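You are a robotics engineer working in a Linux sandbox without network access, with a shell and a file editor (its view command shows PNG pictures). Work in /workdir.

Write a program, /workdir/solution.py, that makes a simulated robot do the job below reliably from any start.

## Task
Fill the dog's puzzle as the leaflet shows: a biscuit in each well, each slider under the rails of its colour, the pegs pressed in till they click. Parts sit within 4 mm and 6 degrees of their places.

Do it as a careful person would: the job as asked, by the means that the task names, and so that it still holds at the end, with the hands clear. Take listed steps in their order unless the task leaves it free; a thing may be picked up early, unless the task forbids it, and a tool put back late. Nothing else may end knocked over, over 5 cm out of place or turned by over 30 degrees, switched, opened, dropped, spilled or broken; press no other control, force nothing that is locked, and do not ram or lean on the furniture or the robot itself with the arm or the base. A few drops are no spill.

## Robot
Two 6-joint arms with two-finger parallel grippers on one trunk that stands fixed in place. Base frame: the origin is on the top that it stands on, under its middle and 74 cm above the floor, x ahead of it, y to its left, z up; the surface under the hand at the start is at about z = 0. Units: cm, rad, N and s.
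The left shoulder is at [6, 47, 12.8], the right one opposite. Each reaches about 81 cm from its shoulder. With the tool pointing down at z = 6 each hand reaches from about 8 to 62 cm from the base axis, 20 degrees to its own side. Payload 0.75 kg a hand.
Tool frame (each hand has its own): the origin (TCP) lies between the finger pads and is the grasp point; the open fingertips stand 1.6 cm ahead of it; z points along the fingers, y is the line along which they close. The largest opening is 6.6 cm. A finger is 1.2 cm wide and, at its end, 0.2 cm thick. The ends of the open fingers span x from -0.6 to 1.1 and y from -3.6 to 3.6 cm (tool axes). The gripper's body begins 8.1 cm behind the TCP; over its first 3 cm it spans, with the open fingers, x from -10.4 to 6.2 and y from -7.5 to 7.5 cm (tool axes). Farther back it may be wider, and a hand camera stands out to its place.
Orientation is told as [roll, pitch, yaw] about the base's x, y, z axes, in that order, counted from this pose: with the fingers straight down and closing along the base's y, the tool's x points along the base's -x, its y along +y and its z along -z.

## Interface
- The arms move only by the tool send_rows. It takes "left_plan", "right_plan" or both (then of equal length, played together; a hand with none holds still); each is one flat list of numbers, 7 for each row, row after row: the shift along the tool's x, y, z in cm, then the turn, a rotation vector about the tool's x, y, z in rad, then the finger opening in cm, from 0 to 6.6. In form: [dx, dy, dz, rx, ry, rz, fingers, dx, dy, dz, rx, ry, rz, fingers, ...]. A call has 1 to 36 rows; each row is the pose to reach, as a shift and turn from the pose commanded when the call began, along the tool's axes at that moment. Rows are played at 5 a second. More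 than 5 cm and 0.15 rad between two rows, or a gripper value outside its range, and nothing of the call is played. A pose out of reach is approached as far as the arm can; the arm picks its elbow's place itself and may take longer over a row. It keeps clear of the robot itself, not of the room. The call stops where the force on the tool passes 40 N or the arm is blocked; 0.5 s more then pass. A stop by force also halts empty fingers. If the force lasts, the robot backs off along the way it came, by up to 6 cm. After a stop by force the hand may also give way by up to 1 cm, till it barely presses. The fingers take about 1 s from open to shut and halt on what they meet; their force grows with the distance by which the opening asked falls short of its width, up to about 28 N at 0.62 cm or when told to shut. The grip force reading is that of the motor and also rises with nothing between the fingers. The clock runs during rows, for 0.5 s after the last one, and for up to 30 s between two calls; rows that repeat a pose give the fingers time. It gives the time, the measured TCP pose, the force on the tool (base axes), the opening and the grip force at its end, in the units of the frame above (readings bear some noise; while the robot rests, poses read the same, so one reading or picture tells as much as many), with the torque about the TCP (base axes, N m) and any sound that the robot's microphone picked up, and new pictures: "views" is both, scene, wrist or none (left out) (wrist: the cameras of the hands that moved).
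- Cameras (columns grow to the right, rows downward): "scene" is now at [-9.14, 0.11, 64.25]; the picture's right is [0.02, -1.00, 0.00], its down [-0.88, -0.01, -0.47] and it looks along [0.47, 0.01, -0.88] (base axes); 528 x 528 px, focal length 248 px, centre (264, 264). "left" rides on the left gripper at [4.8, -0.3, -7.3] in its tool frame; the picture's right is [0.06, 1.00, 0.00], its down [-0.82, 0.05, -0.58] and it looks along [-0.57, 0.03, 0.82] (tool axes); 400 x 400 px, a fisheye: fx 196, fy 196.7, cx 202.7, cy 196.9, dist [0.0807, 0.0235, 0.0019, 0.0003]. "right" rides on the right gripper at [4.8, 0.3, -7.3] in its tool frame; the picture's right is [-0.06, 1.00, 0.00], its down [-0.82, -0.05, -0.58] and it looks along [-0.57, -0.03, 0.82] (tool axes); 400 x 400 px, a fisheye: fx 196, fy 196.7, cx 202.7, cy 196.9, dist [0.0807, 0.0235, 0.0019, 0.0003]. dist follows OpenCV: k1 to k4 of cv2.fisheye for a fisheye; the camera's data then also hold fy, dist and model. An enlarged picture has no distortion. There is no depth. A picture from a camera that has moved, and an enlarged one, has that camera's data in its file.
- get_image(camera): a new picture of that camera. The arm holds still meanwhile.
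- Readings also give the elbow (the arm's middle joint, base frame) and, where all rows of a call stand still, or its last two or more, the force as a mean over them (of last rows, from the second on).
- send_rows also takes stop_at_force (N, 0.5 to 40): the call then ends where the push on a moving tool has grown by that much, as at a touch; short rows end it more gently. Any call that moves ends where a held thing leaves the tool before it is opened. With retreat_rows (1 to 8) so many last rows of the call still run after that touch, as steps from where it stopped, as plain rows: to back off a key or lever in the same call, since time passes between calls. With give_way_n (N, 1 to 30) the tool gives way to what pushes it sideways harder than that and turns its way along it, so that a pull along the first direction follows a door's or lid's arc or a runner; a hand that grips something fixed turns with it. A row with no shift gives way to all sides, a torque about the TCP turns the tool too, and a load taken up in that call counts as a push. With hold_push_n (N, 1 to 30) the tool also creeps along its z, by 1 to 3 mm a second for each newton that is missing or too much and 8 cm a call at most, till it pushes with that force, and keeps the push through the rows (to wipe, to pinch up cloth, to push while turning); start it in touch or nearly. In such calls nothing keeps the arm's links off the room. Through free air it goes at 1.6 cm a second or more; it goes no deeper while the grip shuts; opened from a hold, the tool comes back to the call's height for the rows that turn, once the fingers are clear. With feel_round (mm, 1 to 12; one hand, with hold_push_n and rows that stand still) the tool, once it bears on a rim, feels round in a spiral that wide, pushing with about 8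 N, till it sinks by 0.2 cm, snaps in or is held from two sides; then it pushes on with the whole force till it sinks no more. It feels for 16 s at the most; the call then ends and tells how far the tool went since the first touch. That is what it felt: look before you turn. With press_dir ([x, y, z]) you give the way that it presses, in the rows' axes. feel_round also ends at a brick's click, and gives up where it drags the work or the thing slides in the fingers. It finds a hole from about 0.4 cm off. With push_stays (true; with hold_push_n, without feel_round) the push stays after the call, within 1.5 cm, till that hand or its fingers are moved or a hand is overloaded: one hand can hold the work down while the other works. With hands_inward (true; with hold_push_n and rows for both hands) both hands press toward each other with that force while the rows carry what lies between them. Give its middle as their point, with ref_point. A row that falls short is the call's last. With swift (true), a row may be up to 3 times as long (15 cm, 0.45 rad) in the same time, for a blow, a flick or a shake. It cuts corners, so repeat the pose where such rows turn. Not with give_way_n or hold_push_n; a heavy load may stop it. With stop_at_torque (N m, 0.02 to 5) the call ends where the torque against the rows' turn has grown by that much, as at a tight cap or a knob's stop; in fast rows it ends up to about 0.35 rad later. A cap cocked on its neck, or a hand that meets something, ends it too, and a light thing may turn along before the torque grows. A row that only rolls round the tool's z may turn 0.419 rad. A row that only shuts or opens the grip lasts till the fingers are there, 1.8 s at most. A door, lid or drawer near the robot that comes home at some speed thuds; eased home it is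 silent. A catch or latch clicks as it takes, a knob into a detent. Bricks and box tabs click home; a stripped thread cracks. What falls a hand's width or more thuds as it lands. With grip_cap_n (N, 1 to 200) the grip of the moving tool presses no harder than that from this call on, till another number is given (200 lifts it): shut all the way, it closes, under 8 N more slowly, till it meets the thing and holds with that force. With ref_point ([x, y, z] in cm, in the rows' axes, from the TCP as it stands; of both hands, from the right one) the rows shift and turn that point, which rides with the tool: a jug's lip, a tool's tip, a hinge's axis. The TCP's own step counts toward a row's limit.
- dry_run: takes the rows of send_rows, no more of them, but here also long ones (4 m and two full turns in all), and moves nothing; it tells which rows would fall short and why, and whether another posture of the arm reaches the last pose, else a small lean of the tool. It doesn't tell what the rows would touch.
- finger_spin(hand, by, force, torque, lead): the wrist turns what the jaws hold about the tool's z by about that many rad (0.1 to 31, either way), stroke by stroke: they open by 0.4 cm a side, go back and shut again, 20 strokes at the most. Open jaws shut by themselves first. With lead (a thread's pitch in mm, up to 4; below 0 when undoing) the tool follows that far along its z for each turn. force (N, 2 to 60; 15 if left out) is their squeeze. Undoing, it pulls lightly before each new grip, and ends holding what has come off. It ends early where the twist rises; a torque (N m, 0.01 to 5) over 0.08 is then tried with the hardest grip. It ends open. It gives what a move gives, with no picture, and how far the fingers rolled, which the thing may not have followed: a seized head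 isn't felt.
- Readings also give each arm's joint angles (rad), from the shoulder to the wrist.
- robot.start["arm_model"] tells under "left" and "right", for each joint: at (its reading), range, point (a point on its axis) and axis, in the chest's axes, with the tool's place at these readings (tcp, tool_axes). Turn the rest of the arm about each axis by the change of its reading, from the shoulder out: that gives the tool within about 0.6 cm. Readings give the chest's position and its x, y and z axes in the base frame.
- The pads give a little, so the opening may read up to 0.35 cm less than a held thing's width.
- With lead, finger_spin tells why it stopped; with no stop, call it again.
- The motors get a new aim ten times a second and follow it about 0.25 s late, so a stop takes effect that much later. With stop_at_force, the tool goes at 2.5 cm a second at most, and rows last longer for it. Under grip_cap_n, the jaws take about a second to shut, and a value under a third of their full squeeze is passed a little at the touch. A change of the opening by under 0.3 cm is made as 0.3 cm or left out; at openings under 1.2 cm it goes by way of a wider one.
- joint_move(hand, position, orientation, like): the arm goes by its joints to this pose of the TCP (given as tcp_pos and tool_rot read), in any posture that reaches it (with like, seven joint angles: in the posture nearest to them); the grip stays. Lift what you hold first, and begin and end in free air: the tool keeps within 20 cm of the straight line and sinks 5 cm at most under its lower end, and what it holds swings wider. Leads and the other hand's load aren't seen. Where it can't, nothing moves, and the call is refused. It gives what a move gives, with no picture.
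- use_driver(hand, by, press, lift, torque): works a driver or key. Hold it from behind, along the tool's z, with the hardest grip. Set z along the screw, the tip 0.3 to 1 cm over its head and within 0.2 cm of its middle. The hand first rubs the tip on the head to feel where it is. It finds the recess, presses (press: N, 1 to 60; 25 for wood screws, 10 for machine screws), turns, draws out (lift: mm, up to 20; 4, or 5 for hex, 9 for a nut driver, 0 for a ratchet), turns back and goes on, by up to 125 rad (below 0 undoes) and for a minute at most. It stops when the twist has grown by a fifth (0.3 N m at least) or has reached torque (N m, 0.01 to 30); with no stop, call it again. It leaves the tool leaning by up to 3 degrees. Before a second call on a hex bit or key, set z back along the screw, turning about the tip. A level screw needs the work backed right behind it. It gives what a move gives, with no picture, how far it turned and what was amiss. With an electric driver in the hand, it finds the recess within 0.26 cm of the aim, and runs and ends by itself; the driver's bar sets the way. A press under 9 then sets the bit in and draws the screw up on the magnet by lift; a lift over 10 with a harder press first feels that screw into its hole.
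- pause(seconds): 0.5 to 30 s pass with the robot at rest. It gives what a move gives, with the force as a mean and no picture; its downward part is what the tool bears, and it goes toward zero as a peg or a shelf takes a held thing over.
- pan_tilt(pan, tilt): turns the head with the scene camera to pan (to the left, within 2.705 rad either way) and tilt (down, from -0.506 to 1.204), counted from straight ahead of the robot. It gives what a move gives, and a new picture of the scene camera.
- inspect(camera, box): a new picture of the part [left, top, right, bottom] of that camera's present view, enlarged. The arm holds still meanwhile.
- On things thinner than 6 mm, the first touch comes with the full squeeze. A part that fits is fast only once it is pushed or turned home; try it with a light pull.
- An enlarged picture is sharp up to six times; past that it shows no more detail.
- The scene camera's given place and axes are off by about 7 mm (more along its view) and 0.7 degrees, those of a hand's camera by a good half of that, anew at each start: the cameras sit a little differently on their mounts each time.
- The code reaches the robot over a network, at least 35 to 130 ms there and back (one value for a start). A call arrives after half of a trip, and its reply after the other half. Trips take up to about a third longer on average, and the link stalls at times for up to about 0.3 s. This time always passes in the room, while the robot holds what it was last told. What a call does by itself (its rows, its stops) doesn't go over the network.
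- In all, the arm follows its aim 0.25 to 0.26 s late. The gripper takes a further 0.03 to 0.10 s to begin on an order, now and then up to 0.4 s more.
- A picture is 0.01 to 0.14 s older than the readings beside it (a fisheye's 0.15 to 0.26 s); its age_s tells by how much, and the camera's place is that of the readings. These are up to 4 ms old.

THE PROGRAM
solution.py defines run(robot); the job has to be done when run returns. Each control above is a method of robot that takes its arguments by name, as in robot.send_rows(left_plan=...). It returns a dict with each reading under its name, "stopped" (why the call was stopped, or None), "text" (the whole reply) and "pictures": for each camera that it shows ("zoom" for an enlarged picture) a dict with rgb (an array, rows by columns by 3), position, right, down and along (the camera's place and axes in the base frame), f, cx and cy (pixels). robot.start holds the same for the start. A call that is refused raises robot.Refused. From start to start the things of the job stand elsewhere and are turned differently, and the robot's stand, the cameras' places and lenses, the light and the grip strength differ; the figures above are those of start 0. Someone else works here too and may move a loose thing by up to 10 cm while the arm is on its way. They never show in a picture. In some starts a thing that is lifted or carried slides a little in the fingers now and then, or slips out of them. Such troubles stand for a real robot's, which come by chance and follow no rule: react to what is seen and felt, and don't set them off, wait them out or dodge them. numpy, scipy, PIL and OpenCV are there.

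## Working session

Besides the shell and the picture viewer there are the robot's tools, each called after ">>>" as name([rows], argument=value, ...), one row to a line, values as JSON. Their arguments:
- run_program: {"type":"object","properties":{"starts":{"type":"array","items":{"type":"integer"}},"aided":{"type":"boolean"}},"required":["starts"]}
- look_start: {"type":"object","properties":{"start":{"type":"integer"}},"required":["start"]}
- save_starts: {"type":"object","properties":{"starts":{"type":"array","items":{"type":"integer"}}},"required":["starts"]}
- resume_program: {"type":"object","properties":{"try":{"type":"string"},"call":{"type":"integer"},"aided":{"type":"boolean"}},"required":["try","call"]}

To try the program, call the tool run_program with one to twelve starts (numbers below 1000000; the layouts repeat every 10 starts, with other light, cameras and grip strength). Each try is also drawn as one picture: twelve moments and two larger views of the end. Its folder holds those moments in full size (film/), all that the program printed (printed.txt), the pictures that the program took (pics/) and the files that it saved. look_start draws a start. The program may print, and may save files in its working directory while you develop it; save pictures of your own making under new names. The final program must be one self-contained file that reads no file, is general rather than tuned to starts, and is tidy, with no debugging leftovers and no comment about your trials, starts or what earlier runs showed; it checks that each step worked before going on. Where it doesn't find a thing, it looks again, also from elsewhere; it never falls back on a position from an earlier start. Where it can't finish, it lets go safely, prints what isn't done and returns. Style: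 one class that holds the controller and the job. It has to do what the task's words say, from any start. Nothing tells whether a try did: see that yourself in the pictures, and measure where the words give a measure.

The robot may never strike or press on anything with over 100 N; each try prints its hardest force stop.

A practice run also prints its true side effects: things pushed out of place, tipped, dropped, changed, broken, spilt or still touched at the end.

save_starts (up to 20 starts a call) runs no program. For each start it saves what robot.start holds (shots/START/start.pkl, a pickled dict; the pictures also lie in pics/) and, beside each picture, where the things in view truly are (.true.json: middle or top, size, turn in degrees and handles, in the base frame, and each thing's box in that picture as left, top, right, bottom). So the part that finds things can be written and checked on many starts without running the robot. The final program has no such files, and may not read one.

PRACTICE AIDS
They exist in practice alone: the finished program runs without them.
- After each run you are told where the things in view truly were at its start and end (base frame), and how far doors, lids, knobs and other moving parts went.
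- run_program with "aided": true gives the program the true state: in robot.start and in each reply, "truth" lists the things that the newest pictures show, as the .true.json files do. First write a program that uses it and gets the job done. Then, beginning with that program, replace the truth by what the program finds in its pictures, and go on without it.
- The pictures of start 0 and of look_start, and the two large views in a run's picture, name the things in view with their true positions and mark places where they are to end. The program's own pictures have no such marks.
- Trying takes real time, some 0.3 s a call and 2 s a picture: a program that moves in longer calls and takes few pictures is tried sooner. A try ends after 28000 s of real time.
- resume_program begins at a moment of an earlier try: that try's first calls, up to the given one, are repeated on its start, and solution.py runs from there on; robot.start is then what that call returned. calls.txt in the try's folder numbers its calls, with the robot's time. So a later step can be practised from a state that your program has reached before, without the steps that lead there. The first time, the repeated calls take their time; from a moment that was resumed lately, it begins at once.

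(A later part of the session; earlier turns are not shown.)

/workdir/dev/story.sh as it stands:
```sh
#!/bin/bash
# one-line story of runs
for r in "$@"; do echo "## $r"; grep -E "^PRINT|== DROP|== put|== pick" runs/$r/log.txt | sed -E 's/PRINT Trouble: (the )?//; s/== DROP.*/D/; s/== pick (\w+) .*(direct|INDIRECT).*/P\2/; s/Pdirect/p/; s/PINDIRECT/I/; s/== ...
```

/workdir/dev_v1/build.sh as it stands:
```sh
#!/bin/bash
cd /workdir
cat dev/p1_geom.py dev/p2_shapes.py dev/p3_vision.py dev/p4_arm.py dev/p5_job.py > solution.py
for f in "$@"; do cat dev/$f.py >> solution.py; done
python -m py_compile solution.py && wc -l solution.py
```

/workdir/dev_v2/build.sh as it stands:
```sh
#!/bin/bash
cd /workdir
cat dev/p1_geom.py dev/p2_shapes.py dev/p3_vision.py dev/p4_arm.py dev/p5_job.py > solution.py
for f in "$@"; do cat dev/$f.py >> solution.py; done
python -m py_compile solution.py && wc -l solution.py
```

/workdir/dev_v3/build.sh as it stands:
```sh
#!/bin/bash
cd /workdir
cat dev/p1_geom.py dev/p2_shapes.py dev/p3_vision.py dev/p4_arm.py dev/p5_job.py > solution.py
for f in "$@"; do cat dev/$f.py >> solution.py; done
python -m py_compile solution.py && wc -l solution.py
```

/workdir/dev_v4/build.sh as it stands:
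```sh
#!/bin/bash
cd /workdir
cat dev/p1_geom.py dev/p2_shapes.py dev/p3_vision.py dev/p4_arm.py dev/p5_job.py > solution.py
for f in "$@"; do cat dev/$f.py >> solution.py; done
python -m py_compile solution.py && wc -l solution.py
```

```bash
cd /workdir && sed -n 26,33p runs/033_start5163/calls.txt; dev/story.sh 037_start5163; grep -E "^(PRINT|== |look|survey)|identify|grip|press" runs/037_start5163/log.txt | sed -n '1,22p' | cut -c1-250
```

```text
26 43.2 s send_rows
27 44.9 s send_rows
28 50.7 s send_rows
29 53.0 s send_rows
30 58.6 s send_rows
31 59.5 s joint_move
32 59.6 s inspect
33 59.8 s inspect
## 037_start5163
p;p;p;p;PRINT The puzzle is filled.;
survey 1 #8 board [15.65 -0.44] 2.6 wall 62.0 seated 0 b [ -1.1 -29.    0.9] | b [ -1.  -24.1   0.9] | b [ -1.3 -33.9   0.9] | b [  0.4 -15.1  -0. ] | s0 [-0.1 22.9  0.9] | s1 [ 0.2 32.5  0.9] | s2 [ 8.9 22.6  0.9] | s3 [ 9.2 32.2  0.9] | p [  6.8 -2
  grip [6.6] -> 6.59 0.0
look 2 #15 right corr [-0.49  1.38  0.34] [ 2.2 -1.3  1.2] all 0.78/377 brd 0.77
look 3 #17 right corr [-0.09 -0.07  0.06] [-0.1 -0.   0.1] all 0.73/478 brd 0.73
look 4 #19 right corr [-0.06  0.05  0.05] [-0.1  0.  -0. ] all 0.75/325 brd 0.75 | biscuit 0.92 at [  0.41 -15.09  -0.03] yaw -79.1 lean [-0.1 -0.1] | est-true [-0.07 -0.06 -0.09] z [0.0, 1.3] tyaw -79 tilt 0
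== pick biscuit t=86.6 #29 direct z-axis [-0.    0.35 -0.94] y-axis [-0.25  0.91  0.34] open 1.61 room 0.27
look 5 #31 right corr [-0.03 -0.02 -0.01] [-0.1 -0.5 -0.1] all 0.62/95 brd 0.62 | biscuit 0.89 at [  0.52 -15.05  -0.06] yaw -79.0 lean [-0.3 -0.1] | est-true [ 0.04 -0.03 -0.12] z [0.0, 1.3] tyaw -79 tilt 0
  grip [0. 6.] -> 1.34 6.1
  grip [0. 6.] -> 1.34 6.2
  grip [0. 6.] -> 1.34 6.2
look 6 #39 right corr [ 0.04 -0.08 -0.16] [ 0.3  0.5 -0.1] all 0.67/385 brd 0.67 | load 0.96 w=1.18 hand [ 0.54 -0.01  2.52] 5.7 at [3.9  3.51 6.39] yaw -0.3 lean [0.2 1.1] | est-true [-0.02  0.06 -0.07] z [6.3, 7.9] tyaw -1 tilt 4
look 7 #42 right corr [-0.03 -0.02  0.  ] [ 0.  -0.2 -0. ] all 0.74/372 brd 0.74 | load 0.95 w=1.18 hand [ 0.54 -0.01  2.5 ] 5.7 at [4.02 3.59 4.73] yaw -0.1 lean [-0.1  0.1] | est-true [-0.11  0.04 -0.13] z [4.7, 6.3] tyaw 0 tilt 4
  grip [1.61] -> 1.57 0.0
look 8 #49 right corr [-0.   -0.01  0.02] [0.  0.1 0.1] all 0.69/402 brd 0.69 | biscuit 0.93 at [3.91 3.65 0.7 ] yaw -0.0 lean [0. 0.] | est-true [-0.02 -0.01 -0.06] z [0.7, 2.0] tyaw 0 tilt 0
look 9 #51 right corr [ 0.08  0.03 -0.08] [-0.1 -0.3  0. ] all 0.76/268 brd 0.74 | biscuit 0.94 at [ -1.02 -24.1    0.9 ] yaw 83.8 lean [-0.  -0.2] | est-true [ 0.02  0.07 -0.06] z [0.9, 2.2] tyaw 83 tilt 0
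== pick biscuit t=134.3 #52 direct z-axis [ 0. -0. -1.] y-axis [0.06 1.   0.  ] open 2.16 room 1.94
look 10 #54 right corr [-0.01  0.02  0.01] [-0.   0.3 -0. ] all 0.61/73 brd 0.00 | biscuit 0.97 at [ -1.03 -24.08   0.92] yaw 83.5 lean [ 0.1 -0.4] | est-true [ 0.01  0.09 -0.04] z [0.9, 2.2] tyaw 83 tilt 0
  grip [0. 6.] -> 1.11 11.8
look 11 #60 right corr [-0.04 -0.01  0.02] [ 0.  -0.3 -0. ] all 0.76/398 brd 0.76 | load 0.95 w=1.11 hand [ 0.27 -0.    2.27] -0.7 at [-4.02  3.55  6.47] yaw -0.5 lean [-0.4 -0. ] | est-true [-0.04  0.01 -0.09] z [6.5, 7.9] tyaw 0 tilt 0
look 12 #63 right corr [0.02 0.   0.02] [-0. -0.  0.] all 0.77/391 brd 0.77 | load 0.93 w=1.11 hand [ 0.27 -0.    2.26] -0.7 at [-3.98  3.47  4.61] yaw -0.2 lean [0.  0.5] | est-true [-0.1   0.04 -0.05] z [4.6, 6.0] tyaw 0 tilt 1
  grip [1.61] -> 1.62 0.0
look 13 #71 right corr [0.02 0.01 0.  ] [ 0.   0.  -0.1] all 0.79/426 brd 0.79 | biscuit 0.93 at [-3.99  3.53  0.7 ] yaw 0.4 lean [0. 0.] | est-true [-0.12 -0.01 -0.06] z [0.7, 2.0] tyaw 0 tilt 0
```

```bash
cd /workdir && mkdir -p dev_v8 && cp dev/p*.py dev_v8/ && dev/build.sh && cp solution.py dev_v8/ && awk 'length>120{print FILENAME": "FNR}' solution.py; sed -i 's/^SEED = .*/SEED = 23/; s/^DROPS = .*/DROPS = dict(biscuit=1, slider=1, peg=1)/' dev/xdrop.py && dev/build.sh devrun xdrop
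```

```text
1562 solution.py
1707 solution.py
```

>>> run_program(starts=[110,111,113,115,117,119], aided=true)

```text
start 110: the program ran to its end; ended at 680 s after 444 calls; force stops 0; side effects: none; picture: runs/038_start110/film.png
truly, at the start (base frame, cm): dog puzzle board middle [20.5, -0.9, 1.7], turned -84.0 degrees; bone biscuit middle [19.9, -19.9, 1.6], turned 1.0 degrees; red slider middle [20.0, 21.9, 2.4], turned -90.0 degrees; bone biscuit middle [19.6, -24.8, 1.6], turned -9.0 degrees; yellow slider middle [20.0, 31.5, 2.4], turned -90.0 degrees; bone biscuit middle [19.2, -29.7, 1.6], turned 1.0 degrees; blue slider middle [29.0, 21.9, 2.4], turned -90.0 degrees; bone biscuit middle [18.9, -34.6, 1.6], turned -9.0 degrees; green slider middle [29.0, 31.5, 2.4], turned -90.0 degrees; locking peg middle [27.4, -23.7, 3.5], turned -94.0 degrees; locking peg middle [26.9, -31.7, 3.5], turned -94.0 degrees; locking peg middle [33.9, -24.2, 3.5], turned -94.0 degrees; locking peg middle [33.4, -32.2, 3.5], turned -94.0 degrees; biscuit board middle [26.2, -27.7, 1.1], turned -94.0 degrees; leaflet middle [49.4, -38.9, 13.3], turned -89.0 degrees; slider board middle [24.5, 26.7, 0.5], turned -90.0 degrees
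truly, at the end (base frame, cm): dog puzzle board middle [20.5, -0.3, 1.7], turned -84.0 degrees; red slider middle [24.0, 3.7, 3.9], turned -84.0 degrees; yellow slider middle [24.8, -3.5, 3.9], turned -84.0 degrees; blue slider middle [16.2, 2.9, 3.9], turned -84.0 degrees; green slider middle [16.9, -4.3, 3.9], turned -84.0 degrees; locking peg middle [23.6, 7.8, 3.3], turned -46.0 degrees; locking peg middle [25.2, -7.6, 3.3], turned -31.0 degrees; locking peg middle [15.7, 6.9, 3.3], turned -118.0 degrees; locking peg middle [17.3, -8.4, 3.3], turned -96.0 degrees; leaflet middle [49.4, -38.9, 13.3], turned -89.0 degrees; biscuit board middle [26.2, -27.7, 1.1], turned -94.0 degrees; slider board middle [24.5, 26.7, 0.5], turned -90.0 degrees
The puzzle is filled.

start 111: the program ran to its end; ended at 787 s after 498 calls; force stops 0; side effects: none; picture: runs/038_start111/film.png
truly, at the start (base frame, cm): dog puzzle board middle [20.7, 0.8, 1.7], turned -85.0 degrees; bone biscuit middle [19.1, -19.6, 1.6], turned 5.0 degrees; red slider middle [20.0, 21.9, 2.4], turned -90.0 degrees; bone biscuit middle [19.1, -24.5, 1.6], turned -5.0 degrees; yellow slider middle [20.0, 31.5, 2.4], turned -90.0 degrees; bone biscuit middle [19.1, -29.4, 1.6], turned 5.0 degrees; blue slider middle [29.0, 21.9, 2.4], turned -90.0 degrees; bone biscuit middle [19.2, -34.3, 1.6], turned -5.0 degrees; green slider middle [29.0, 31.5, 2.4], turned -90.0 degrees; locking peg middle [26.9, -22.9, 3.5], turned -90.0 degrees; locking peg middle [27.0, -30.9, 3.5], turned -90.0 degrees; locking peg middle [33.4, -22.8, 3.5], turned -90.0 degrees; locking peg middle [33.5, -30.8, 3.5], turned -90.0 degrees; biscuit board middle [25.9, -26.9, 1.1], turned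 -90.0 degrees; leaflet middle [51.1, -39.6, 13.3], turned -93.0 degrees; slider board middle [24.5, 26.7, 0.5], turned -90.0 degrees
truly, at the end (base frame, cm): dog puzzle board middle [20.8, 0.8, 1.7], turned -85.0 degrees; red slider middle [24.4, 4.7, 3.9], turned -85.0 degrees; yellow slider middle [25.1, -2.5, 3.9], turned -85.0 degrees; blue slider middle [16.5, 4.0, 3.9], turned -85.0 degrees; green slider middle [17.1, -3.2, 3.9], turned -85.0 degrees; locking peg middle [24.0, 8.8, 3.3], turned -42.0 degrees; locking peg middle [25.4, -6.6, 3.3], turned 16.0 degrees; locking peg middle [16.1, 8.1, 3.3], turned -35.0 degrees; locking peg middle [17.5, -7.2, 3.3], turned 4.0 degrees; leaflet middle [51.1, -39.6, 13.3], turned -93.0 degrees; biscuit board middle [25.9, -26.9, 1.1], turned -90.0 degrees; slider board middle [24.5, 26.7, 0.5], turned -90.0 degrees
The puzzle is filled.

start 113: the program ran to its end; ended at 726 s after 540 calls; force stops 0; side effects: none; picture: runs/038_start113/film.png
truly, at the start (base frame, cm): dog puzzle board middle [15.8, -1.0, 1.7], turned -88.0 degrees; bone biscuit middle [15.6, -20.2, 1.6], turned 5.0 degrees; red slider middle [15.0, 21.9, 2.4], turned -90.0 degrees; bone biscuit middle [15.6, -25.1, 1.6], turned -5.0 degrees; yellow slider middle [15.0, 31.5, 2.4], turned -90.0 degrees; bone biscuit middle [15.6, -30.0, 1.6], turned 5.0 degrees; blue slider middle [24.0, 21.9, 2.4], turned -90.0 degrees; bone biscuit middle [15.7, -34.9, 1.6], turned -5.0 degrees; green slider middle [24.0, 31.5, 2.4], turned -90.0 degrees; locking peg middle [23.4, -23.4, 3.5], turned -90.0 degrees; locking peg middle [23.4, -31.4, 3.5], turned -90.0 degrees; locking peg middle [29.9, -23.4, 3.5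], turned -90.0 degrees; locking peg middle [29.9, -31.4, 3.5], turned -90.0 degrees; leaflet middle [45.2, -37.5, 13.3], turned -90.0 degrees; biscuit board middle [22.4, -27.4, 1.1], turned -90.0 degrees; slider board middle [19.5, 26.7, 0.5], turned -90.0 degrees
truly, at the end (base frame, cm): dog puzzle board middle [15.8, -0.8, 1.7], turned -88.0 degrees; red slider middle [19.7, 2.9, 3.9], turned -88.0 degrees; yellow slider middle [19.9, -4.3, 3.9], turned 92.0 degrees; blue slider middle [11.7, 2.7, 3.9], turned -88.0 degrees; green slider middle [12.0, -4.5, 3.9], turned -88.0 degrees; locking peg middle [19.6, 7.1, 3.3], turned -52.0 degrees; locking peg middle [20.0, -8.4, 3.3], turned -40.0 degrees; locking peg middle [11.6, 6.8, 3.3], turned -73.0 degrees; locking peg middle [12.1, -8.6, 3.3], turned -67.0 degrees; leaflet middle [45.2, -37.5, 13.3], turned -90.0 degrees; biscuit board middle [22.3, -27.7, 1.1], turned -90.0 degrees; slider board middle [19.5, 26.7, 0.5], turned -90.0 degrees
The puzzle is filled.

start 115: the program ran to its end; ended at 1246 s after 748 calls; force stops 1, the hardest at 40 N; side effects: none; picture: runs/038_start115/film.png
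truly, at the start (base frame, cm): dog puzzle board middle [20.0, 0.3, 1.7], turned -88.0 degrees; bone biscuit middle [21.0, -20.2, 1.6], turned 0.0 degrees; red slider middle [18.4, 23.1, 2.4], turned -97.0 degrees; bone biscuit middle [20.6, -25.1, 1.6], turned -10.0 degrees; yellow slider middle [19.6, 32.6, 2.4], turned -97.0 degrees; bone biscuit middle [20.2, -30.0, 1.6], turned 0.0 degrees; blue slider middle [27.3, 22.0, 2.4], turned -97.0 degrees; bone biscuit middle [19.8, -34.9, 1.6], turned -10.0 degrees; green slider middle [28.5, 31.5, 2.4], turned -97.0 degrees; locking peg middle [28.5, -24.2, 3.5], turned -95.0 degrees; locking peg middle [27.9, -32.1, 3.5], turned -95.0 degrees; locking peg middle [35.0, -24.7, 3.5], turned -95.0 degrees; locking peg middle [34.3, -32.7, 3.5], turned -95.0 degrees; biscuit board middle [27.2, -28.1, 1.1], turned -95.0 degrees; slider board middle [23.5, 27.3, 0.5], turned -97.0 degrees; leaflet middle [55.4, -39.1, 13.3], turned -87.0 degrees
truly, at the end (base frame, cm): dog puzzle board middle [20.1, 0.5, 1.7], turned -89.0 degrees; red slider middle [24.0, 4.2, 3.9], turned -89.0 degrees; yellow slider middle [24.2, -3.0, 3.9], turned -89.0 degrees; blue slider middle [16.0, 4.1, 3.9], turned -89.0 degrees; green slider middle [16.1, -3.2, 3.9], turned -89.0 degrees; locking peg middle [23.9, 8.3, 3.3], turned -49.0 degrees; locking peg middle [24.3, -7.0, 3.3], turned 147.0 degrees; locking peg middle [15.9, 8.1, 3.3], turned -40.0 degrees; locking peg middle [43.8, -33.6, 1.2], turned -14.0 degrees; biscuit board middle [27.2, -28.0, 1.1], turned -95.0 degrees; slider board middle [23.5, 27.3, 0.5], turned -97.0 degrees; leaflet middle [55.4, -39.1, 13.3], turned -87.0 degrees
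Not done: 1 of the pegs

start 117: the program ran to its end; ended at 723 s after 465 calls; force stops 0; side effects: none; picture: runs/038_start117/film.png
truly, at the start (base frame, cm): dog puzzle board middle [25.2, 1.7, 1.7], turned -90.0 degrees; bone biscuit middle [20.7, -18.9, 1.6], turned 0.0 degrees; red slider middle [20.0, 21.9, 2.4], turned -90.0 degrees; bone biscuit middle [20.3, -23.7, 1.6], turned -10.0 degrees; yellow slider middle [20.0, 31.5, 2.4], turned -90.0 degrees; bone biscuit middle [19.8, -28.6, 1.6], turned 0.0 degrees; blue slider middle [29.0, 21.9, 2.4], turned -90.0 degrees; bone biscuit middle [19.4, -33.5, 1.6], turned -10.0 degrees; green slider middle [29.0, 31.5, 2.4], turned -90.0 degrees; locking peg middle [28.2, -22.8, 3.5], turned -95.0 degrees; locking peg middle [27.4, -30.8, 3.5], turned -95.0 degrees; locking peg middle [34.6, -23.4, 3.5], turned -95.0 degrees; locking peg middle [33.9, -31.4, 3.5], turned -95.0 degrees; slider board middle [24.5, 26.7, 0.5], turned -90.0 degrees; biscuit board middle [26.8, -26.7, 1.1], turned -95.0 degrees; leaflet middle [51.4, -39.6, 13.3], turned -93.0 degrees
truly, at the end (base frame, cm): dog puzzle board middle [31.0, -0.4, 1.7], turned -93.0 degrees; red slider middle [35.2, 3.0, 3.9], turned -93.0 degrees; yellow slider middle [34.8, -4.2, 3.9], turned -93.0 degrees; blue slider middle [27.2, 3.4, 3.9], turned -93.0 degrees; green slider middle [26.8, -3.8, 3.9], turned -93.0 degrees; locking peg middle [35.3, 7.1, 3.3], turned -56.0 degrees; locking peg middle [34.6, -8.3, 3.3], turned -45.0 degrees; locking peg middle [27.3, 7.5, 3.3], turned -174.0 degrees; locking peg middle [26.6, -7.9, 3.3], turned -38.0 degrees; leaflet middle [51.4, -39.6, 13.3], turned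 -93.0 degrees; biscuit board middle [26.5, -27.1, 1.1], turned -96.0 degrees; slider board middle [24.5, 26.7, 0.5], turned -90.0 degrees
The puzzle is filled.

start 119: the program ran to its end; ended at 746 s after 489 calls; force stops 0; side effects: none; picture: runs/038_start119/film.png
truly, at the start (base frame, cm): dog puzzle board middle [22.7, -5.4, 1.7], turned -94.0 degrees; bone biscuit middle [19.9, -24.9, 1.6], turned 5.0 degrees; red slider middle [20.0, 16.9, 2.4], turned -90.0 degrees; bone biscuit middle [19.9, -29.8, 1.6], turned -5.0 degrees; yellow slider middle [20.0, 26.5, 2.4], turned -90.0 degrees; bone biscuit middle [19.9, -34.7, 1.6], turned 5.0 degrees; blue slider middle [29.0, 16.9, 2.4], turned -90.0 degrees; bone biscuit middle [19.9, -39.6, 1.6], turned -5.0 degrees; green slider middle [29.0, 26.5, 2.4], turned -90.0 degrees; locking peg middle [27.7, -28.2, 3.5], turned -90.0 degrees; locking peg middle [27.7, -36.2, 3.5], turned -90.0 degrees; locking peg middle [34.2, -28.2, 3.5], turned -90.0 degrees; locking peg middle [34.2, -36.2, 3.5], turned -90.0 degrees; leaflet middle [53.4, -42.6, 13.3], turned -93.0 degrees; biscuit board middle [26.7, -32.2, 1.1], turned -90.0 degrees; slider board middle [24.5, 21.7, 0.5], turned -90.0 degrees
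truly, at the end (base frame, cm): dog puzzle board middle [22.6, -4.6, 1.7], turned -95.0 degrees; red slider middle [26.8, -1.4, 3.9], turned -95.0 degrees; yellow slider middle [26.2, -8.6, 3.9], turned 85.0 degrees; blue slider middle [18.9, -0.7, 3.9], turned -95.0 degrees; green slider middle [18.3, -7.9, 3.9], turned -95.0 degrees; locking peg middle [27.2, 2.7, 3.3], turned -46.0 degrees; locking peg middle [25.8, -12.7, 3.3], turned -61.0 degrees; locking peg middle [19.2, 3.4, 3.3], turned -39.0 degrees; locking peg middle [17.9, -12.0, 3.4], turned -27.0 degrees; biscuit board middle [26.9, -32.0, 1.1], turned -90.0 degrees; leaflet middle [53.4, -42.6, 13.3], turned -93.0 degrees; slider board middle [24.5, 21.7, 0.5], turned -90.0 degrees
The puzzle is filled.
```

```bash
cd /workdir; dev/story.sh $(cd runs; ls -d 038_*); grep -h "^end" runs/038_*/log.txt
```

```text
## 038_start110
p;p;p;DROP;p;p;p;p;DROP;p;p;p;p;p;DROP;I;put;p;p;p;PRINT The puzzle is filled.;
## 038_start111
p;p;DROP;I;slip;I;put;p;p;p;p;p;p;p;DROP;p;p;p;p;DROP;p;p;PRINT The puzzle is filled.;
## 038_start113
p;p;p;p;DROP;p;p;p;p;DROP;p;p;p;p;p;p;DROP;I;put;p;PRINT The puzzle is filled.;
## 038_start115
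p;p;DROP;p;a part is caught in the puzzle;p;fingers didn't get the biscuit;p;fingers didn't get the biscuit;p;fingers didn't get the biscuit;p;left arm was held up: stopped in row 1 (left hand): the forc;p;fingers didn't get the biscuit;p;p;biscuit isn't where it was;p;fingers didn't get the biscuit;p;p;p;p;p;p;DROP;p;p;p;p;DROP;I;put;p;peg isn't where it was seen;peg isn't where it was seen;no loose peg is to be seen;no loose peg is to be seen;no loose peg is to be seen;PRINT Not done: 1 of the pegs;
## 038_start117
right camera doesn't show the puzzle;p;p;p;p;DROP;p;p;DROP;p;p;p;p;p;p;DROP;I;put;p;p;p;PRINT The puzzle is filled.;
## 038_start119
p;p;DROP;I;put;I;fingers didn't get the biscuit;I;put;p;p;p;p;p;DROP;p;p;p;p;p;p;DROP;I;put;p;p;PRINT The puzzle is filled.;
end 444 calls 109 pictures 679.9 s; real 917 cpu 66
end 498 calls 117 pictures 786.6 s; real 1092 cpu 85
end 540 calls 109 pictures 726.1 s; real 965 cpu 72
end 748 calls 256 pictures 1245.5 s; real 1495 cpu 222
end 465 calls 117 pictures 722.6 s; real 968 cpu 79
end 489 calls 122 pictures 745.8 s; real 964 cpu 68
```

```bash
cd /workdir; md5sum solution.py dev_v8/solution.py; n=$(grep -n "== DROP" runs/038_start115/log.txt | head -1 | cut -d: -f1); sed -n "$n,\$p" runs/038_start115/log.txt | grep -E "^(PRINT|== |look.*biscuit)|identify|press|held|stopped" | head -48 | sed -E 's/corr .* brd/brd/' | cut -c1-210
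```

```text
5fe7da6536320fbd8773bc647e232685  solution.py
dd0fce93336b51dba3fc544637080582  dev_v8/solution.py
== DROP biscuit #58 at [-3.23  2.09  6.94]
PRINT Trouble: the biscuit slipped out of the fingers
look 14 #74 left brd 0.82 | biscuit 0.21 at [-4.01  3.59  0.7 ] yaw 0.0 lean [0. 0.] | est-true [-0.6   0.97 -1.16] z [0.6, 4.3] tyaw 12 tilt 35
  identify biscuit 0.76 at [-3.59  3.08  2.86] yaw 14.4 lean [-2.3  2.3] | est-true [-0.21  0.49  1.  ] z [0.6, 4.3] tyaw 12 tilt 35
== pick biscuit t=120.6 #75 direct z-axis [ 0. -0. -1.] y-axis [0.96 0.27 0.  ] open 1.61 room 0.30
look 15 #77 left brd 0.85 | biscuit 0.70 at [-3.55  2.98  2.68] yaw 13.5 lean [-2.2  2.1] | est-true [-0.16  0.39  0.82] z [0.6, 4.3] tyaw 12 tilt 35
PRINT Trouble: a part is caught in the puzzle
look 17 #91 left brd 0.80 | biscuit 0.20 at [-4.   3.6  0.7] yaw 0.0 lean [0. 0.] | est-true [-0.58  1.28 -1.26] z [0.7, 4.5] tyaw 10 tilt 39
  identify biscuit 0.81 at [-3.51  2.44  2.29] yaw 13.2 lean [1.5 1.4] | est-true [-0.07  0.14  0.33] z [0.7, 4.5] tyaw 10 tilt 39
== pick biscuit t=149.6 #96 direct z-axis [ 0.12 -0.48 -0.87] y-axis [ 0.97  0.25 -0.  ] open 1.61 room 0.15
look 18 #98 left brd 0.71 | biscuit 0.54 at [-3.45  2.33  2.48] yaw 13.0 lean [1.4 2.2] | est-true [-0.01  0.04  0.52] z [0.7, 4.5] tyaw 10 tilt 39
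  press 0 -> [-3.52  2.65  5.08] yaw 12.1 lean [  6.3 -28.8] TOPPLED [ 0.11 -0.5  -0.86] F [-2.3  8.4  8. ] w 1.78
PRINT Trouble: the fingers didn't get the biscuit
look 20 #110 left brd 0.74 | biscuit 0.29 at [-4.01  3.6   0.7 ] yaw 0.0 lean [0. 0.] | est-true [-0.38  1.47 -1.26] z [0.6, 4.6] tyaw 28 tilt 41
  identify biscuit 0.70 at [-4.11  2.64  3.3 ] yaw 31.3 lean [ 5.1 -2.8] | est-true [-0.43  0.49  1.33] z [0.6, 4.6] tyaw 28 tilt 41
== pick biscuit t=185.0 #111 direct z-axis [ 0. -0. -1.] y-axis [ 0.84  0.54 -0.  ] open 2.16 room 0.50
look 21 #113 left brd 0.80 | biscuit 0.63 at [-4.12  2.72  3.3 ] yaw 29.6 lean [ 5.  -3.3] | est-true [-0.43  0.55  1.34] z [0.6, 4.6] tyaw 28 tilt 41
PRINT Trouble: the fingers didn't get the biscuit
look 23 #125 left brd 0.77 | biscuit 0.24 at [-4.   3.6  0.7] yaw 0.0 lean [0. 0.] | est-true [-0.37  1.47 -1.26] z [0.6, 4.6] tyaw 28 tilt 41
  identify biscuit 0.74 at [-3.69  2.67  3.22] yaw 20.6 lean [-0.1  1.7] | est-true [-0.06  0.56  1.26] z [0.6, 4.6] tyaw 28 tilt 41
== pick biscuit t=214.6 #126 direct z-axis [ 0. -0. -1.] y-axis [ 0.93  0.37 -0.  ] open 2.16 room 0.34
look 24 #128 left brd 0.83 | biscuit 0.71 at [-3.87  2.64  3.04] yaw 25.7 lean [0. 1.] | est-true [-0.24  0.53  1.08] z [0.6, 4.6] tyaw 28 tilt 41
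PRINT Trouble: the fingers didn't get the biscuit
look 26 #141 left brd 0.81 | biscuit 0.24 at [-4.   3.6  0.7] yaw 0.0 lean [0. 0.] | est-true [-0.57  1.48 -1.26] z [0.6, 4.6] tyaw 16 tilt 40
  identify biscuit 0.78 at [-3.71  2.72  2.96] yaw 17.4 lean [-0.9  2.5] | est-true [-0.29  0.63  1.  ] z [0.6, 4.6] tyaw 16 tilt 40
== pick biscuit t=244.0 #142 direct z-axis [ 0.06 -0.16 -0.98] y-axis [0.95 0.32 0.  ] open 2.16 room 0.25
look 27 #144 left brd 0.82 | biscuit 0.74 at [-3.7   2.73  2.84] yaw 19.0 lean [-1.2  2.9] | est-true [-0.29  0.64  0.88] z [0.6, 4.6] tyaw 16 tilt 40
  #147 t=252.2 send_rows {'stopped': 'stopped in row 1 (left hand): the force on the tool passed its limit at 40 N (the readings are from after the stop); the commanded pose is now the measured one', 'stops so 
PRINT Trouble: the left arm was held up: stopped in row 1 (left hand): the force on the tool passed its limit at 40 N (the readings are from after the stop); the commanded pose is now the measured one
look 29 #156 left brd 0.76 | biscuit 0.19 at [-4.   3.6  0.7] yaw 0.0 lean [0. 0.] | est-true [-0.57  1.58 -1.26] z [0.7, 4.6] tyaw 10 tilt 43
  identify biscuit 0.68 at [-3.69  2.51  3.13] yaw 17.6 lean [-0.4 -1.7] | est-true [-0.26  0.47  1.17] z [0.7, 4.6] tyaw 10 tilt 43
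== pick biscuit t=271.2 #157 direct z-axis [-0.06  0.16 -0.98] y-axis [0.95 0.32 0.  ] open 2.16 room 0.25
look 30 #159 left brd 0.80 | biscuit 0.63 at [-3.56  2.52  3.17] yaw 13.3 lean [-0.5 -1.4] | est-true [-0.13  0.48  1.21] z [0.7, 4.6] tyaw 10 tilt 43
PRINT Trouble: the fingers didn't get the biscuit
look 32 #171 left brd 0.75 | biscuit 0.23 at [-4.   3.6  0.7] yaw 0.0 lean [0. 0.] | est-true [-0.57  1.58 -1.26] z [0.7, 4.6] tyaw 10 tilt 43
  identify biscuit 0.73 at [-3.39  2.56  3.22] yaw 7.1 lean [-0.4  1.3] | est-true [0.04 0.56 1.26] z [0.7, 4.6] tyaw 10 tilt 43
== pick biscuit t=298.6 #172 direct z-axis [ 0. -0. -1.] y-axis [0.99 0.14 0.  ] open 2.16 room 0.34
look 33 #174 left brd 0.80 | biscuit 0.61 at [-3.43  2.42  2.87] yaw 8.9 lean [-0.4  0.9] | est-true [0.   0.41 0.91] z [0.7, 4.6] tyaw 10 tilt 43
look 38 #196 left brd 0.83 | biscuit 0.97 at [-3.96  3.59  0.7 ] yaw 0.8 lean [0. 0.] | est-true [ 0.02  0.05 -0.06] z [0.7, 2.0] tyaw 1 tilt 0
look 39 #200 right brd 0.88 | biscuit 0.95 at [ -0.84 -30.01   0.87] yaw 88.2 lean [-0.1 -0.1] | est-true [ 0.21  0.07 -0.09] z [0.9, 2.2] tyaw 88 tilt 0
== pick biscuit t=336.7 #201 direct z-axis [ 0. -0. -1.] y-axis [ 0.01  1.   -0.  ] open 2.16 room 1.94
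look 40 #203 right brd 0.00 | biscuit 0.00 at [ -0.84 -30.01   0.87] yaw 88.2 lean [-0.1 -0.1] | est-true [ 0.78  4.96 -0.09] z [0.9, 2.2] tyaw 78 tilt 0
PRINT Trouble: the biscuit isn't where it was
look 42 #210 right brd 0.00 | biscuit 0.95 at [  7.78 -28.1    0.84] yaw 89.0 lean [-0.  -0.3] | est-true [ 0.16  0.08 -0.12] z [0.9, 2.2] tyaw 89 tilt 0
== pick biscuit t=356.7 #216 direct z-axis [-0.57  0.17 -0.81] y-axis [-0.09 -0.99 -0.14] open 1.61 room 0.18
look 43 #218 right brd 0.42 | biscuit 0.70 at [  7.77 -28.12   0.92] yaw 89.0 lean [-0.1 -0.1] | est-true [ 0.15  0.06 -0.04] z [0.9, 2.2] tyaw 89 tilt 0
  press 0 -> [  8.24 -27.32   4.32] yaw 54.0 lean [-31.1  11.6] TOPPLED [-0.54  0.2  -0.82] F [0.  2.2 9.7] w 1.63
PRINT Trouble: the fingers didn't get the biscuit
```

```bash
cd /workdir && n=$(grep -n "== DROP" runs/038_start115/log.txt | tail -1 | cut -d: -f1); sed -n "$n,\$p" runs/038_start115/log.txt | grep -E "^(PRINT|== |survey|look.*peg)|identify" | head -24 | sed -E 's/corr .* brd/brd/' | cut -c1-210; ls runs/038_start115/view*.jpg | tail -12
```

```text
== DROP peg #532 at [ 4.91 -9.55  7.6 ]
PRINT Trouble: the peg slipped out of the fingers
survey 114 #545 board [20.89  0.01] 0.8 wall 60.75 seated 10 p [ 13.1 -18.2   0.9] lying
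look 115 #547 right brd 0.88 | peg 0.97 at [ 12.94 -18.17   0.93] yaw 84.1 lean [-56.4   5.9] TOPPLED [-0.98  0.1   0.15] | est-true [-0.12 -0.02  0.11] z [-0.8, 3.3] tyaw -3 tilt 82
== pick peg t=865.6 #548 INDIRECT z-axis [ 0.34 -0.03 -0.94] y-axis [-0.09 -1.   -0.  ] open 4.60 room 0.26
look 116 #551 right brd 0.58 | peg 0.93 at [ 12.94 -18.14   0.94] yaw 83.8 lean [-56.3   6.1] TOPPLED [-0.98  0.11  0.15] | est-true [-0.11  0.02  0.13] z [-0.8, 3.3] tyaw -3 tilt 82
== put down
look 119 #567 right brd 0.41 | peg 0.93 at [-12.3  -21.65   0.06] yaw -73.3 lean [-0.3 -0.4] | est-true [-0.13  0.12  0.07] z [0.0, 5.2] tyaw 49 tilt 0
== pick peg t=908.9 #568 direct z-axis [ 0.  0. -1.] y-axis [-0.99  0.11 -0.  ] open 4.60 room 6.18
look 120 #570 right brd 0.43 | peg 0.97 at [-12.31 -21.66  -0.04] yaw -73.3 lean [-0.2 -0.8] | est-true [-0.13  0.09 -0.03] z [0.0, 5.2] tyaw 49 tilt 0
look 123 #594 right brd 0.90 | peg 0.96 at [ 4.01 -7.72  0.92] yaw 0.4 lean [ 0.4 -0.3] | est-true [-0.04 -0.16  0.23] z [0.7, 5.9] tyaw 56 tilt 1
look 133 #618 right brd 0.00 | peg 0.12 at [ 22.08 -36.02   0.89] yaw 44.8 lean [ 40.  -40.3] TOPPLED [ 0.7  -0.7   0.13] | est-true [ 0.8  -3.35  0.03] z [-1.0, 3.4] tyaw 75 tilt 82
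  identify peg 0.28 at [ 22.08 -36.02   0.89] yaw 44.8 lean [ 40.  -40.3] TOPPLED [ 0.7  -0.7   0.13] | est-true [ 0.8  -3.35  0.03] z [-1.0, 3.4] tyaw 75 tilt 82
PRINT Trouble: the peg isn't where it was seen
survey 136 #629 board [20.87 -0.  ] 0.8 wall 60.75 seated 11 
look 143 #647 left brd 0.69 | peg 0.03 at [-18.01  16.55   0.02] yaw 89.2 lean [0. 0.] | est-true [-13.94   8.87  -0.67] z [0.7, 6.0] tyaw 49 tilt 1
  identify peg 0.12 at [-18.01  16.55   0.02] yaw 89.2 lean [0. 0.] | est-true [-13.94   8.87  -0.67] z [0.7, 6.0] tyaw 49 tilt 1
PRINT Trouble: the peg isn't where it was seen
survey 146 #658 board [20.88 -0.  ] 0.8 wall 60.75 seated 11 
PRINT Trouble: no loose peg is to be seen
survey 159 #691 board [20.88 -0.  ] 0.8 wall 60.75 seated 11 
PRINT Trouble: no loose peg is to be seen
survey 172 #724 board [20.88 -0.  ] 0.7 wall 60.75 seated 11 
PRINT Trouble: no loose peg is to be seen
runs/038_start115/view134.jpg
runs/038_start115/view135.jpg
runs/038_start115/view136.jpg
runs/038_start115/view144.jpg
runs/038_start115/view145.jpg
runs/038_start115/view146.jpg
runs/038_start115/view157.jpg
runs/038_start115/view158.jpg
runs/038_start115/view159.jpg
runs/038_start115/view170.jpg
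runs/038_start115/view171.jpg
runs/038_start115/view172.jpg
```

```bash
cd /workdir && grep -E "^survey|== DROP|== pick peg" runs/038_start115/log.txt | sed -E 's/s[0-3] \[[^]]*\]( \| )?//g; s/board .* seated/seated/; s/ z-axis.*//' | sed -n '9,24p' | cut -c1-190; echo; grep -E "^(PRINT|== |look)|press|grip|thud|heard" runs/038_start115/log.txt | awk '/^look 42 /{p=1} p' | head -16 | sed -E 's/corr .* brd/brd/' | cut -c1-200
```

```text
survey 31 #169 seated 1 b [-4.   3.6  0.7] | b [ -0.9 -30.    0.9] | b [ -1.4 -34.9   0.9] | p [  7.6 -24.5   0.9] | p [  6.7 -32.4   0.9] | p [ 14.  -25.2   0.9] | p [ 13.1 -33.2   0.9]
survey 41 #208 seated 2 b [ -1.4 -34.9   0.9] | b [  7.8 -28.2   0.9] | p [  7.6 -24.5   0.9] | p [  6.7 -32.4   0.9] | p [ 14.  -25.2   0.9] | p [ 13.1 -33.2   0.9]
survey 46 #234 seated 2 b [ -1.4 -34.9   0.9] | b [  7.8 -28.2   0.9] | p [  7.6 -24.5   0.9] | p [ 14.  -25.2   0.9] | p [  6.7 -32.4   0.9]
survey 59 #295 seated 4 p [  7.6 -24.4   0.9] | p [  6.7 -32.4   0.9] | p [ 14.1 -25.1   0.9]
== DROP slider #398 at [ 8.06 16.63 11.84]
survey 88 #411 seated 7 p [  8.  -24.6   0.9] | p [  7.2 -32.6   0.9] | p [ 14.5 -25.3   0.9]
survey 99 #458 seated 8 p [  7.8 -24.9   0.9] | p [  7.  -32.9   0.9] | p [ 14.3 -25.6   0.9]
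== pick peg t=736.6 #461 direct
== pick peg t=781.6 #491 direct
== pick peg t=832.3 #524 direct
== DROP peg #532 at [ 4.91 -9.55  7.6 ]
survey 114 #545 seated 10 p [ 13.1 -18.2   0.9] lying
== pick peg t=865.6 #548 INDIRECT
== pick peg t=908.9 #568 direct
survey 136 #629 seated 11 
survey 146 #658 seated 11 

look 42 #210 right brd 0.00 | biscuit 0.95 at [  7.78 -28.1    0.84] yaw 89.0 lean [-0.  -0.3] | est-true [ 0.16  0.08 -0.12] z [0.9, 2.2] tyaw 89 tilt 0
== pick biscuit t=356.7 #216 direct z-axis [-0.57  0.17 -0.81] y-axis [-0.09 -0.99 -0.14] open 1.61 room 0.18
look 43 #218 right brd 0.42 | biscuit 0.70 at [  7.77 -28.12   0.92] yaw 89.0 lean [-0.1 -0.1] | est-true [ 0.15  0.06 -0.04] z [0.9, 2.2] tyaw 89 tilt 0
  press 0 -> [  8.24 -27.32   4.32] yaw 54.0 lean [-31.1  11.6] TOPPLED [-0.54  0.2  -0.82] F [0.  2.2 9.7] w 1.63
  grip [0. 6.] -> 0.0 13.3
PRINT Trouble: the fingers didn't get the biscuit
  grip [0.5] -> 0.6 0.0
look 47 #236 right brd 0.79 | biscuit 0.90 at [  7.75 -28.12   0.85] yaw 88.7 lean [-0.1 -0.2] | est-true [ 0.13  0.07 -0.11] z [0.9, 2.2] tyaw 89 tilt 0
== pick biscuit t=409.0 #242 direct z-axis [-0.57  0.17 -0.81] y-axis [-0.1  -0.99 -0.14] open 1.61 room 0.18
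look 48 #244 right brd 0.46 | biscuit 0.69 at [  7.66 -28.12   0.89] yaw 89.0 lean [ 0.1 -0.1] | est-true [ 0.04  0.06 -0.07] z [0.9, 2.2] tyaw 89 tilt 0
  grip [0. 6.] -> 1.22 5.4
look 49 #251 right brd 0.75 | load 0.87 w=1.15 hand [ 0.85 -0.    2.09] 33.5 at [ 4.01 -3.71  7.02] yaw 0.6 lean [ 0.2 -0.7] | est-true [0.04 0.12 0.06] z [6.9, 8.2] tyaw 0 tilt 0
look 50 #253 right brd 0.73 | load 0.90 w=1.15 hand [ 0.92 -0.    2.13] 33.7 at [ 3.95 -3.58  4.52] yaw -0.3 lean [0.2 0.2] | est-true [0.08 0.06 0.06] z [4.5, 5.8] tyaw -1 tilt 0
  grip [1.61] -> 1.3 0.1
look 51 #260 right brd 0.71 | biscuit 0.79 at [ 3.97 -3.51  0.7 ] yaw 0.5 lean [0. 0.] | est-true [-0.01  0.03 -0.06] z [0.7, 2.0] tyaw -1 tilt 0
look 52 #262 right brd 0.83 | biscuit 0.95 at [ -1.34 -34.88   0.86] yaw 78.4 lean [-0.  -0.1] | est-true [ 0.17 -0.01 -0.1 ] z [0.9, 2.2] tyaw 78 tilt 0
```

```bash
cd /workdir && awk '/^look 42 /{p=1} /^survey 46/{exit} p' runs/038_start115/log.txt | sed -E 's/corr .* all/all/' | cut -c1-200; python -c "
import cv2,numpy as np,pickle
r='runs/038_start115/'
a=np.hstack([cv2.resize(cv2.imread(r+f),(500,500)) for f in ('look042.jpg','look043.jpg','look047.jpg')])
b=np.hstack([cv2.resize(cv2.imread(r+f)[:420,900:1530],(750,500)) for f in ('view041.jpg','view044.jpg')])
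cv2.imwrite('/tmp/m.png',np.vstack([a,b]))"
```

```text
look 42 #210 right all 0.86/108 brd 0.00 | biscuit 0.95 at [  7.78 -28.1    0.84] yaw 89.0 lean [-0.  -0.3] | est-true [ 0.16  0.08 -0.12] z [0.9, 2.2] tyaw 89 tilt 0
== pick biscuit t=356.7 #216 direct z-axis [-0.57  0.17 -0.81] y-axis [-0.09 -0.99 -0.14] open 1.61 room 0.18
  #217 t=379.6 send_rows {'stops so far': '1, the hardest at 40 N'}
  move #217 r  to [  8.25 -28.33   4.99] off [ 0.13 -0.27  0.1 ] [-0.2 -0.2  0. ] F [1. 0. 2.] lag [ 1.  5.  2.  8. -8. -2.]
look 43 #218 right all 0.50/247 brd 0.42 | biscuit 0.70 at [  7.77 -28.12   0.92] yaw 89.0 lean [-0.1 -0.1] | est-true [ 0.15  0.06 -0.04] z [0.9, 2.2] tyaw 89 tilt 0
  #219 t=380.9 send_rows {'stops so far': '1, the hardest at 40 N'}
  settle 1 left [-0.07  0.08  0.  ] [-0.2  0.1  0.2]
  #220 t=382.8 send_rows {'stops so far': '1, the hardest at 40 N'}
  move #220 r  to [  8.24 -28.35   3.07] off [0.04 0.85 1.23] [ 1.  -1.  -0.9] F [-2.  4. 28.] lag [ -7.  39.   8. -15. -14. -24.]
  #221 t=384.8 send_rows {'stops so far': '1, the hardest at 40 N'}
  press 0 -> [  8.24 -27.32   4.32] yaw 54.0 lean [-31.1  11.6] TOPPLED [-0.54  0.2  -0.82] F [0.  2.2 9.7] w 1.63
  settle 1 left [-0.07 -0.88 -1.23] [-1.   1.   0.9]
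  #222 t=386.6 send_rows {'stops so far': '1, the hardest at 40 N'}
  grip [0. 6.] -> 0.0 13.3
PRINT Trouble: the fingers didn't get the biscuit
  #223 t=388.0 send_rows {'stops so far': '1, the hardest at 40 N'}
  grip [0.5] -> 0.6 0.0
  #224 t=395.2 send_rows {'stops so far': '1, the hardest at 40 N'}
  move #224 r  to [  8.54 -40.26  24.13] off [0.21 0.06 0.12] [-0.  -0.4  0.3] F [2. 0. 1.] lag [ -3. -27.  -5.   0.   6.   8.]
  #225 t=396.0 joint_move {'stops so far': '1, the hardest at 40 N'}
  command #225 moved [-0.17 -0.09 -0.23] in 0.8s F [2. 1. 3.]
```

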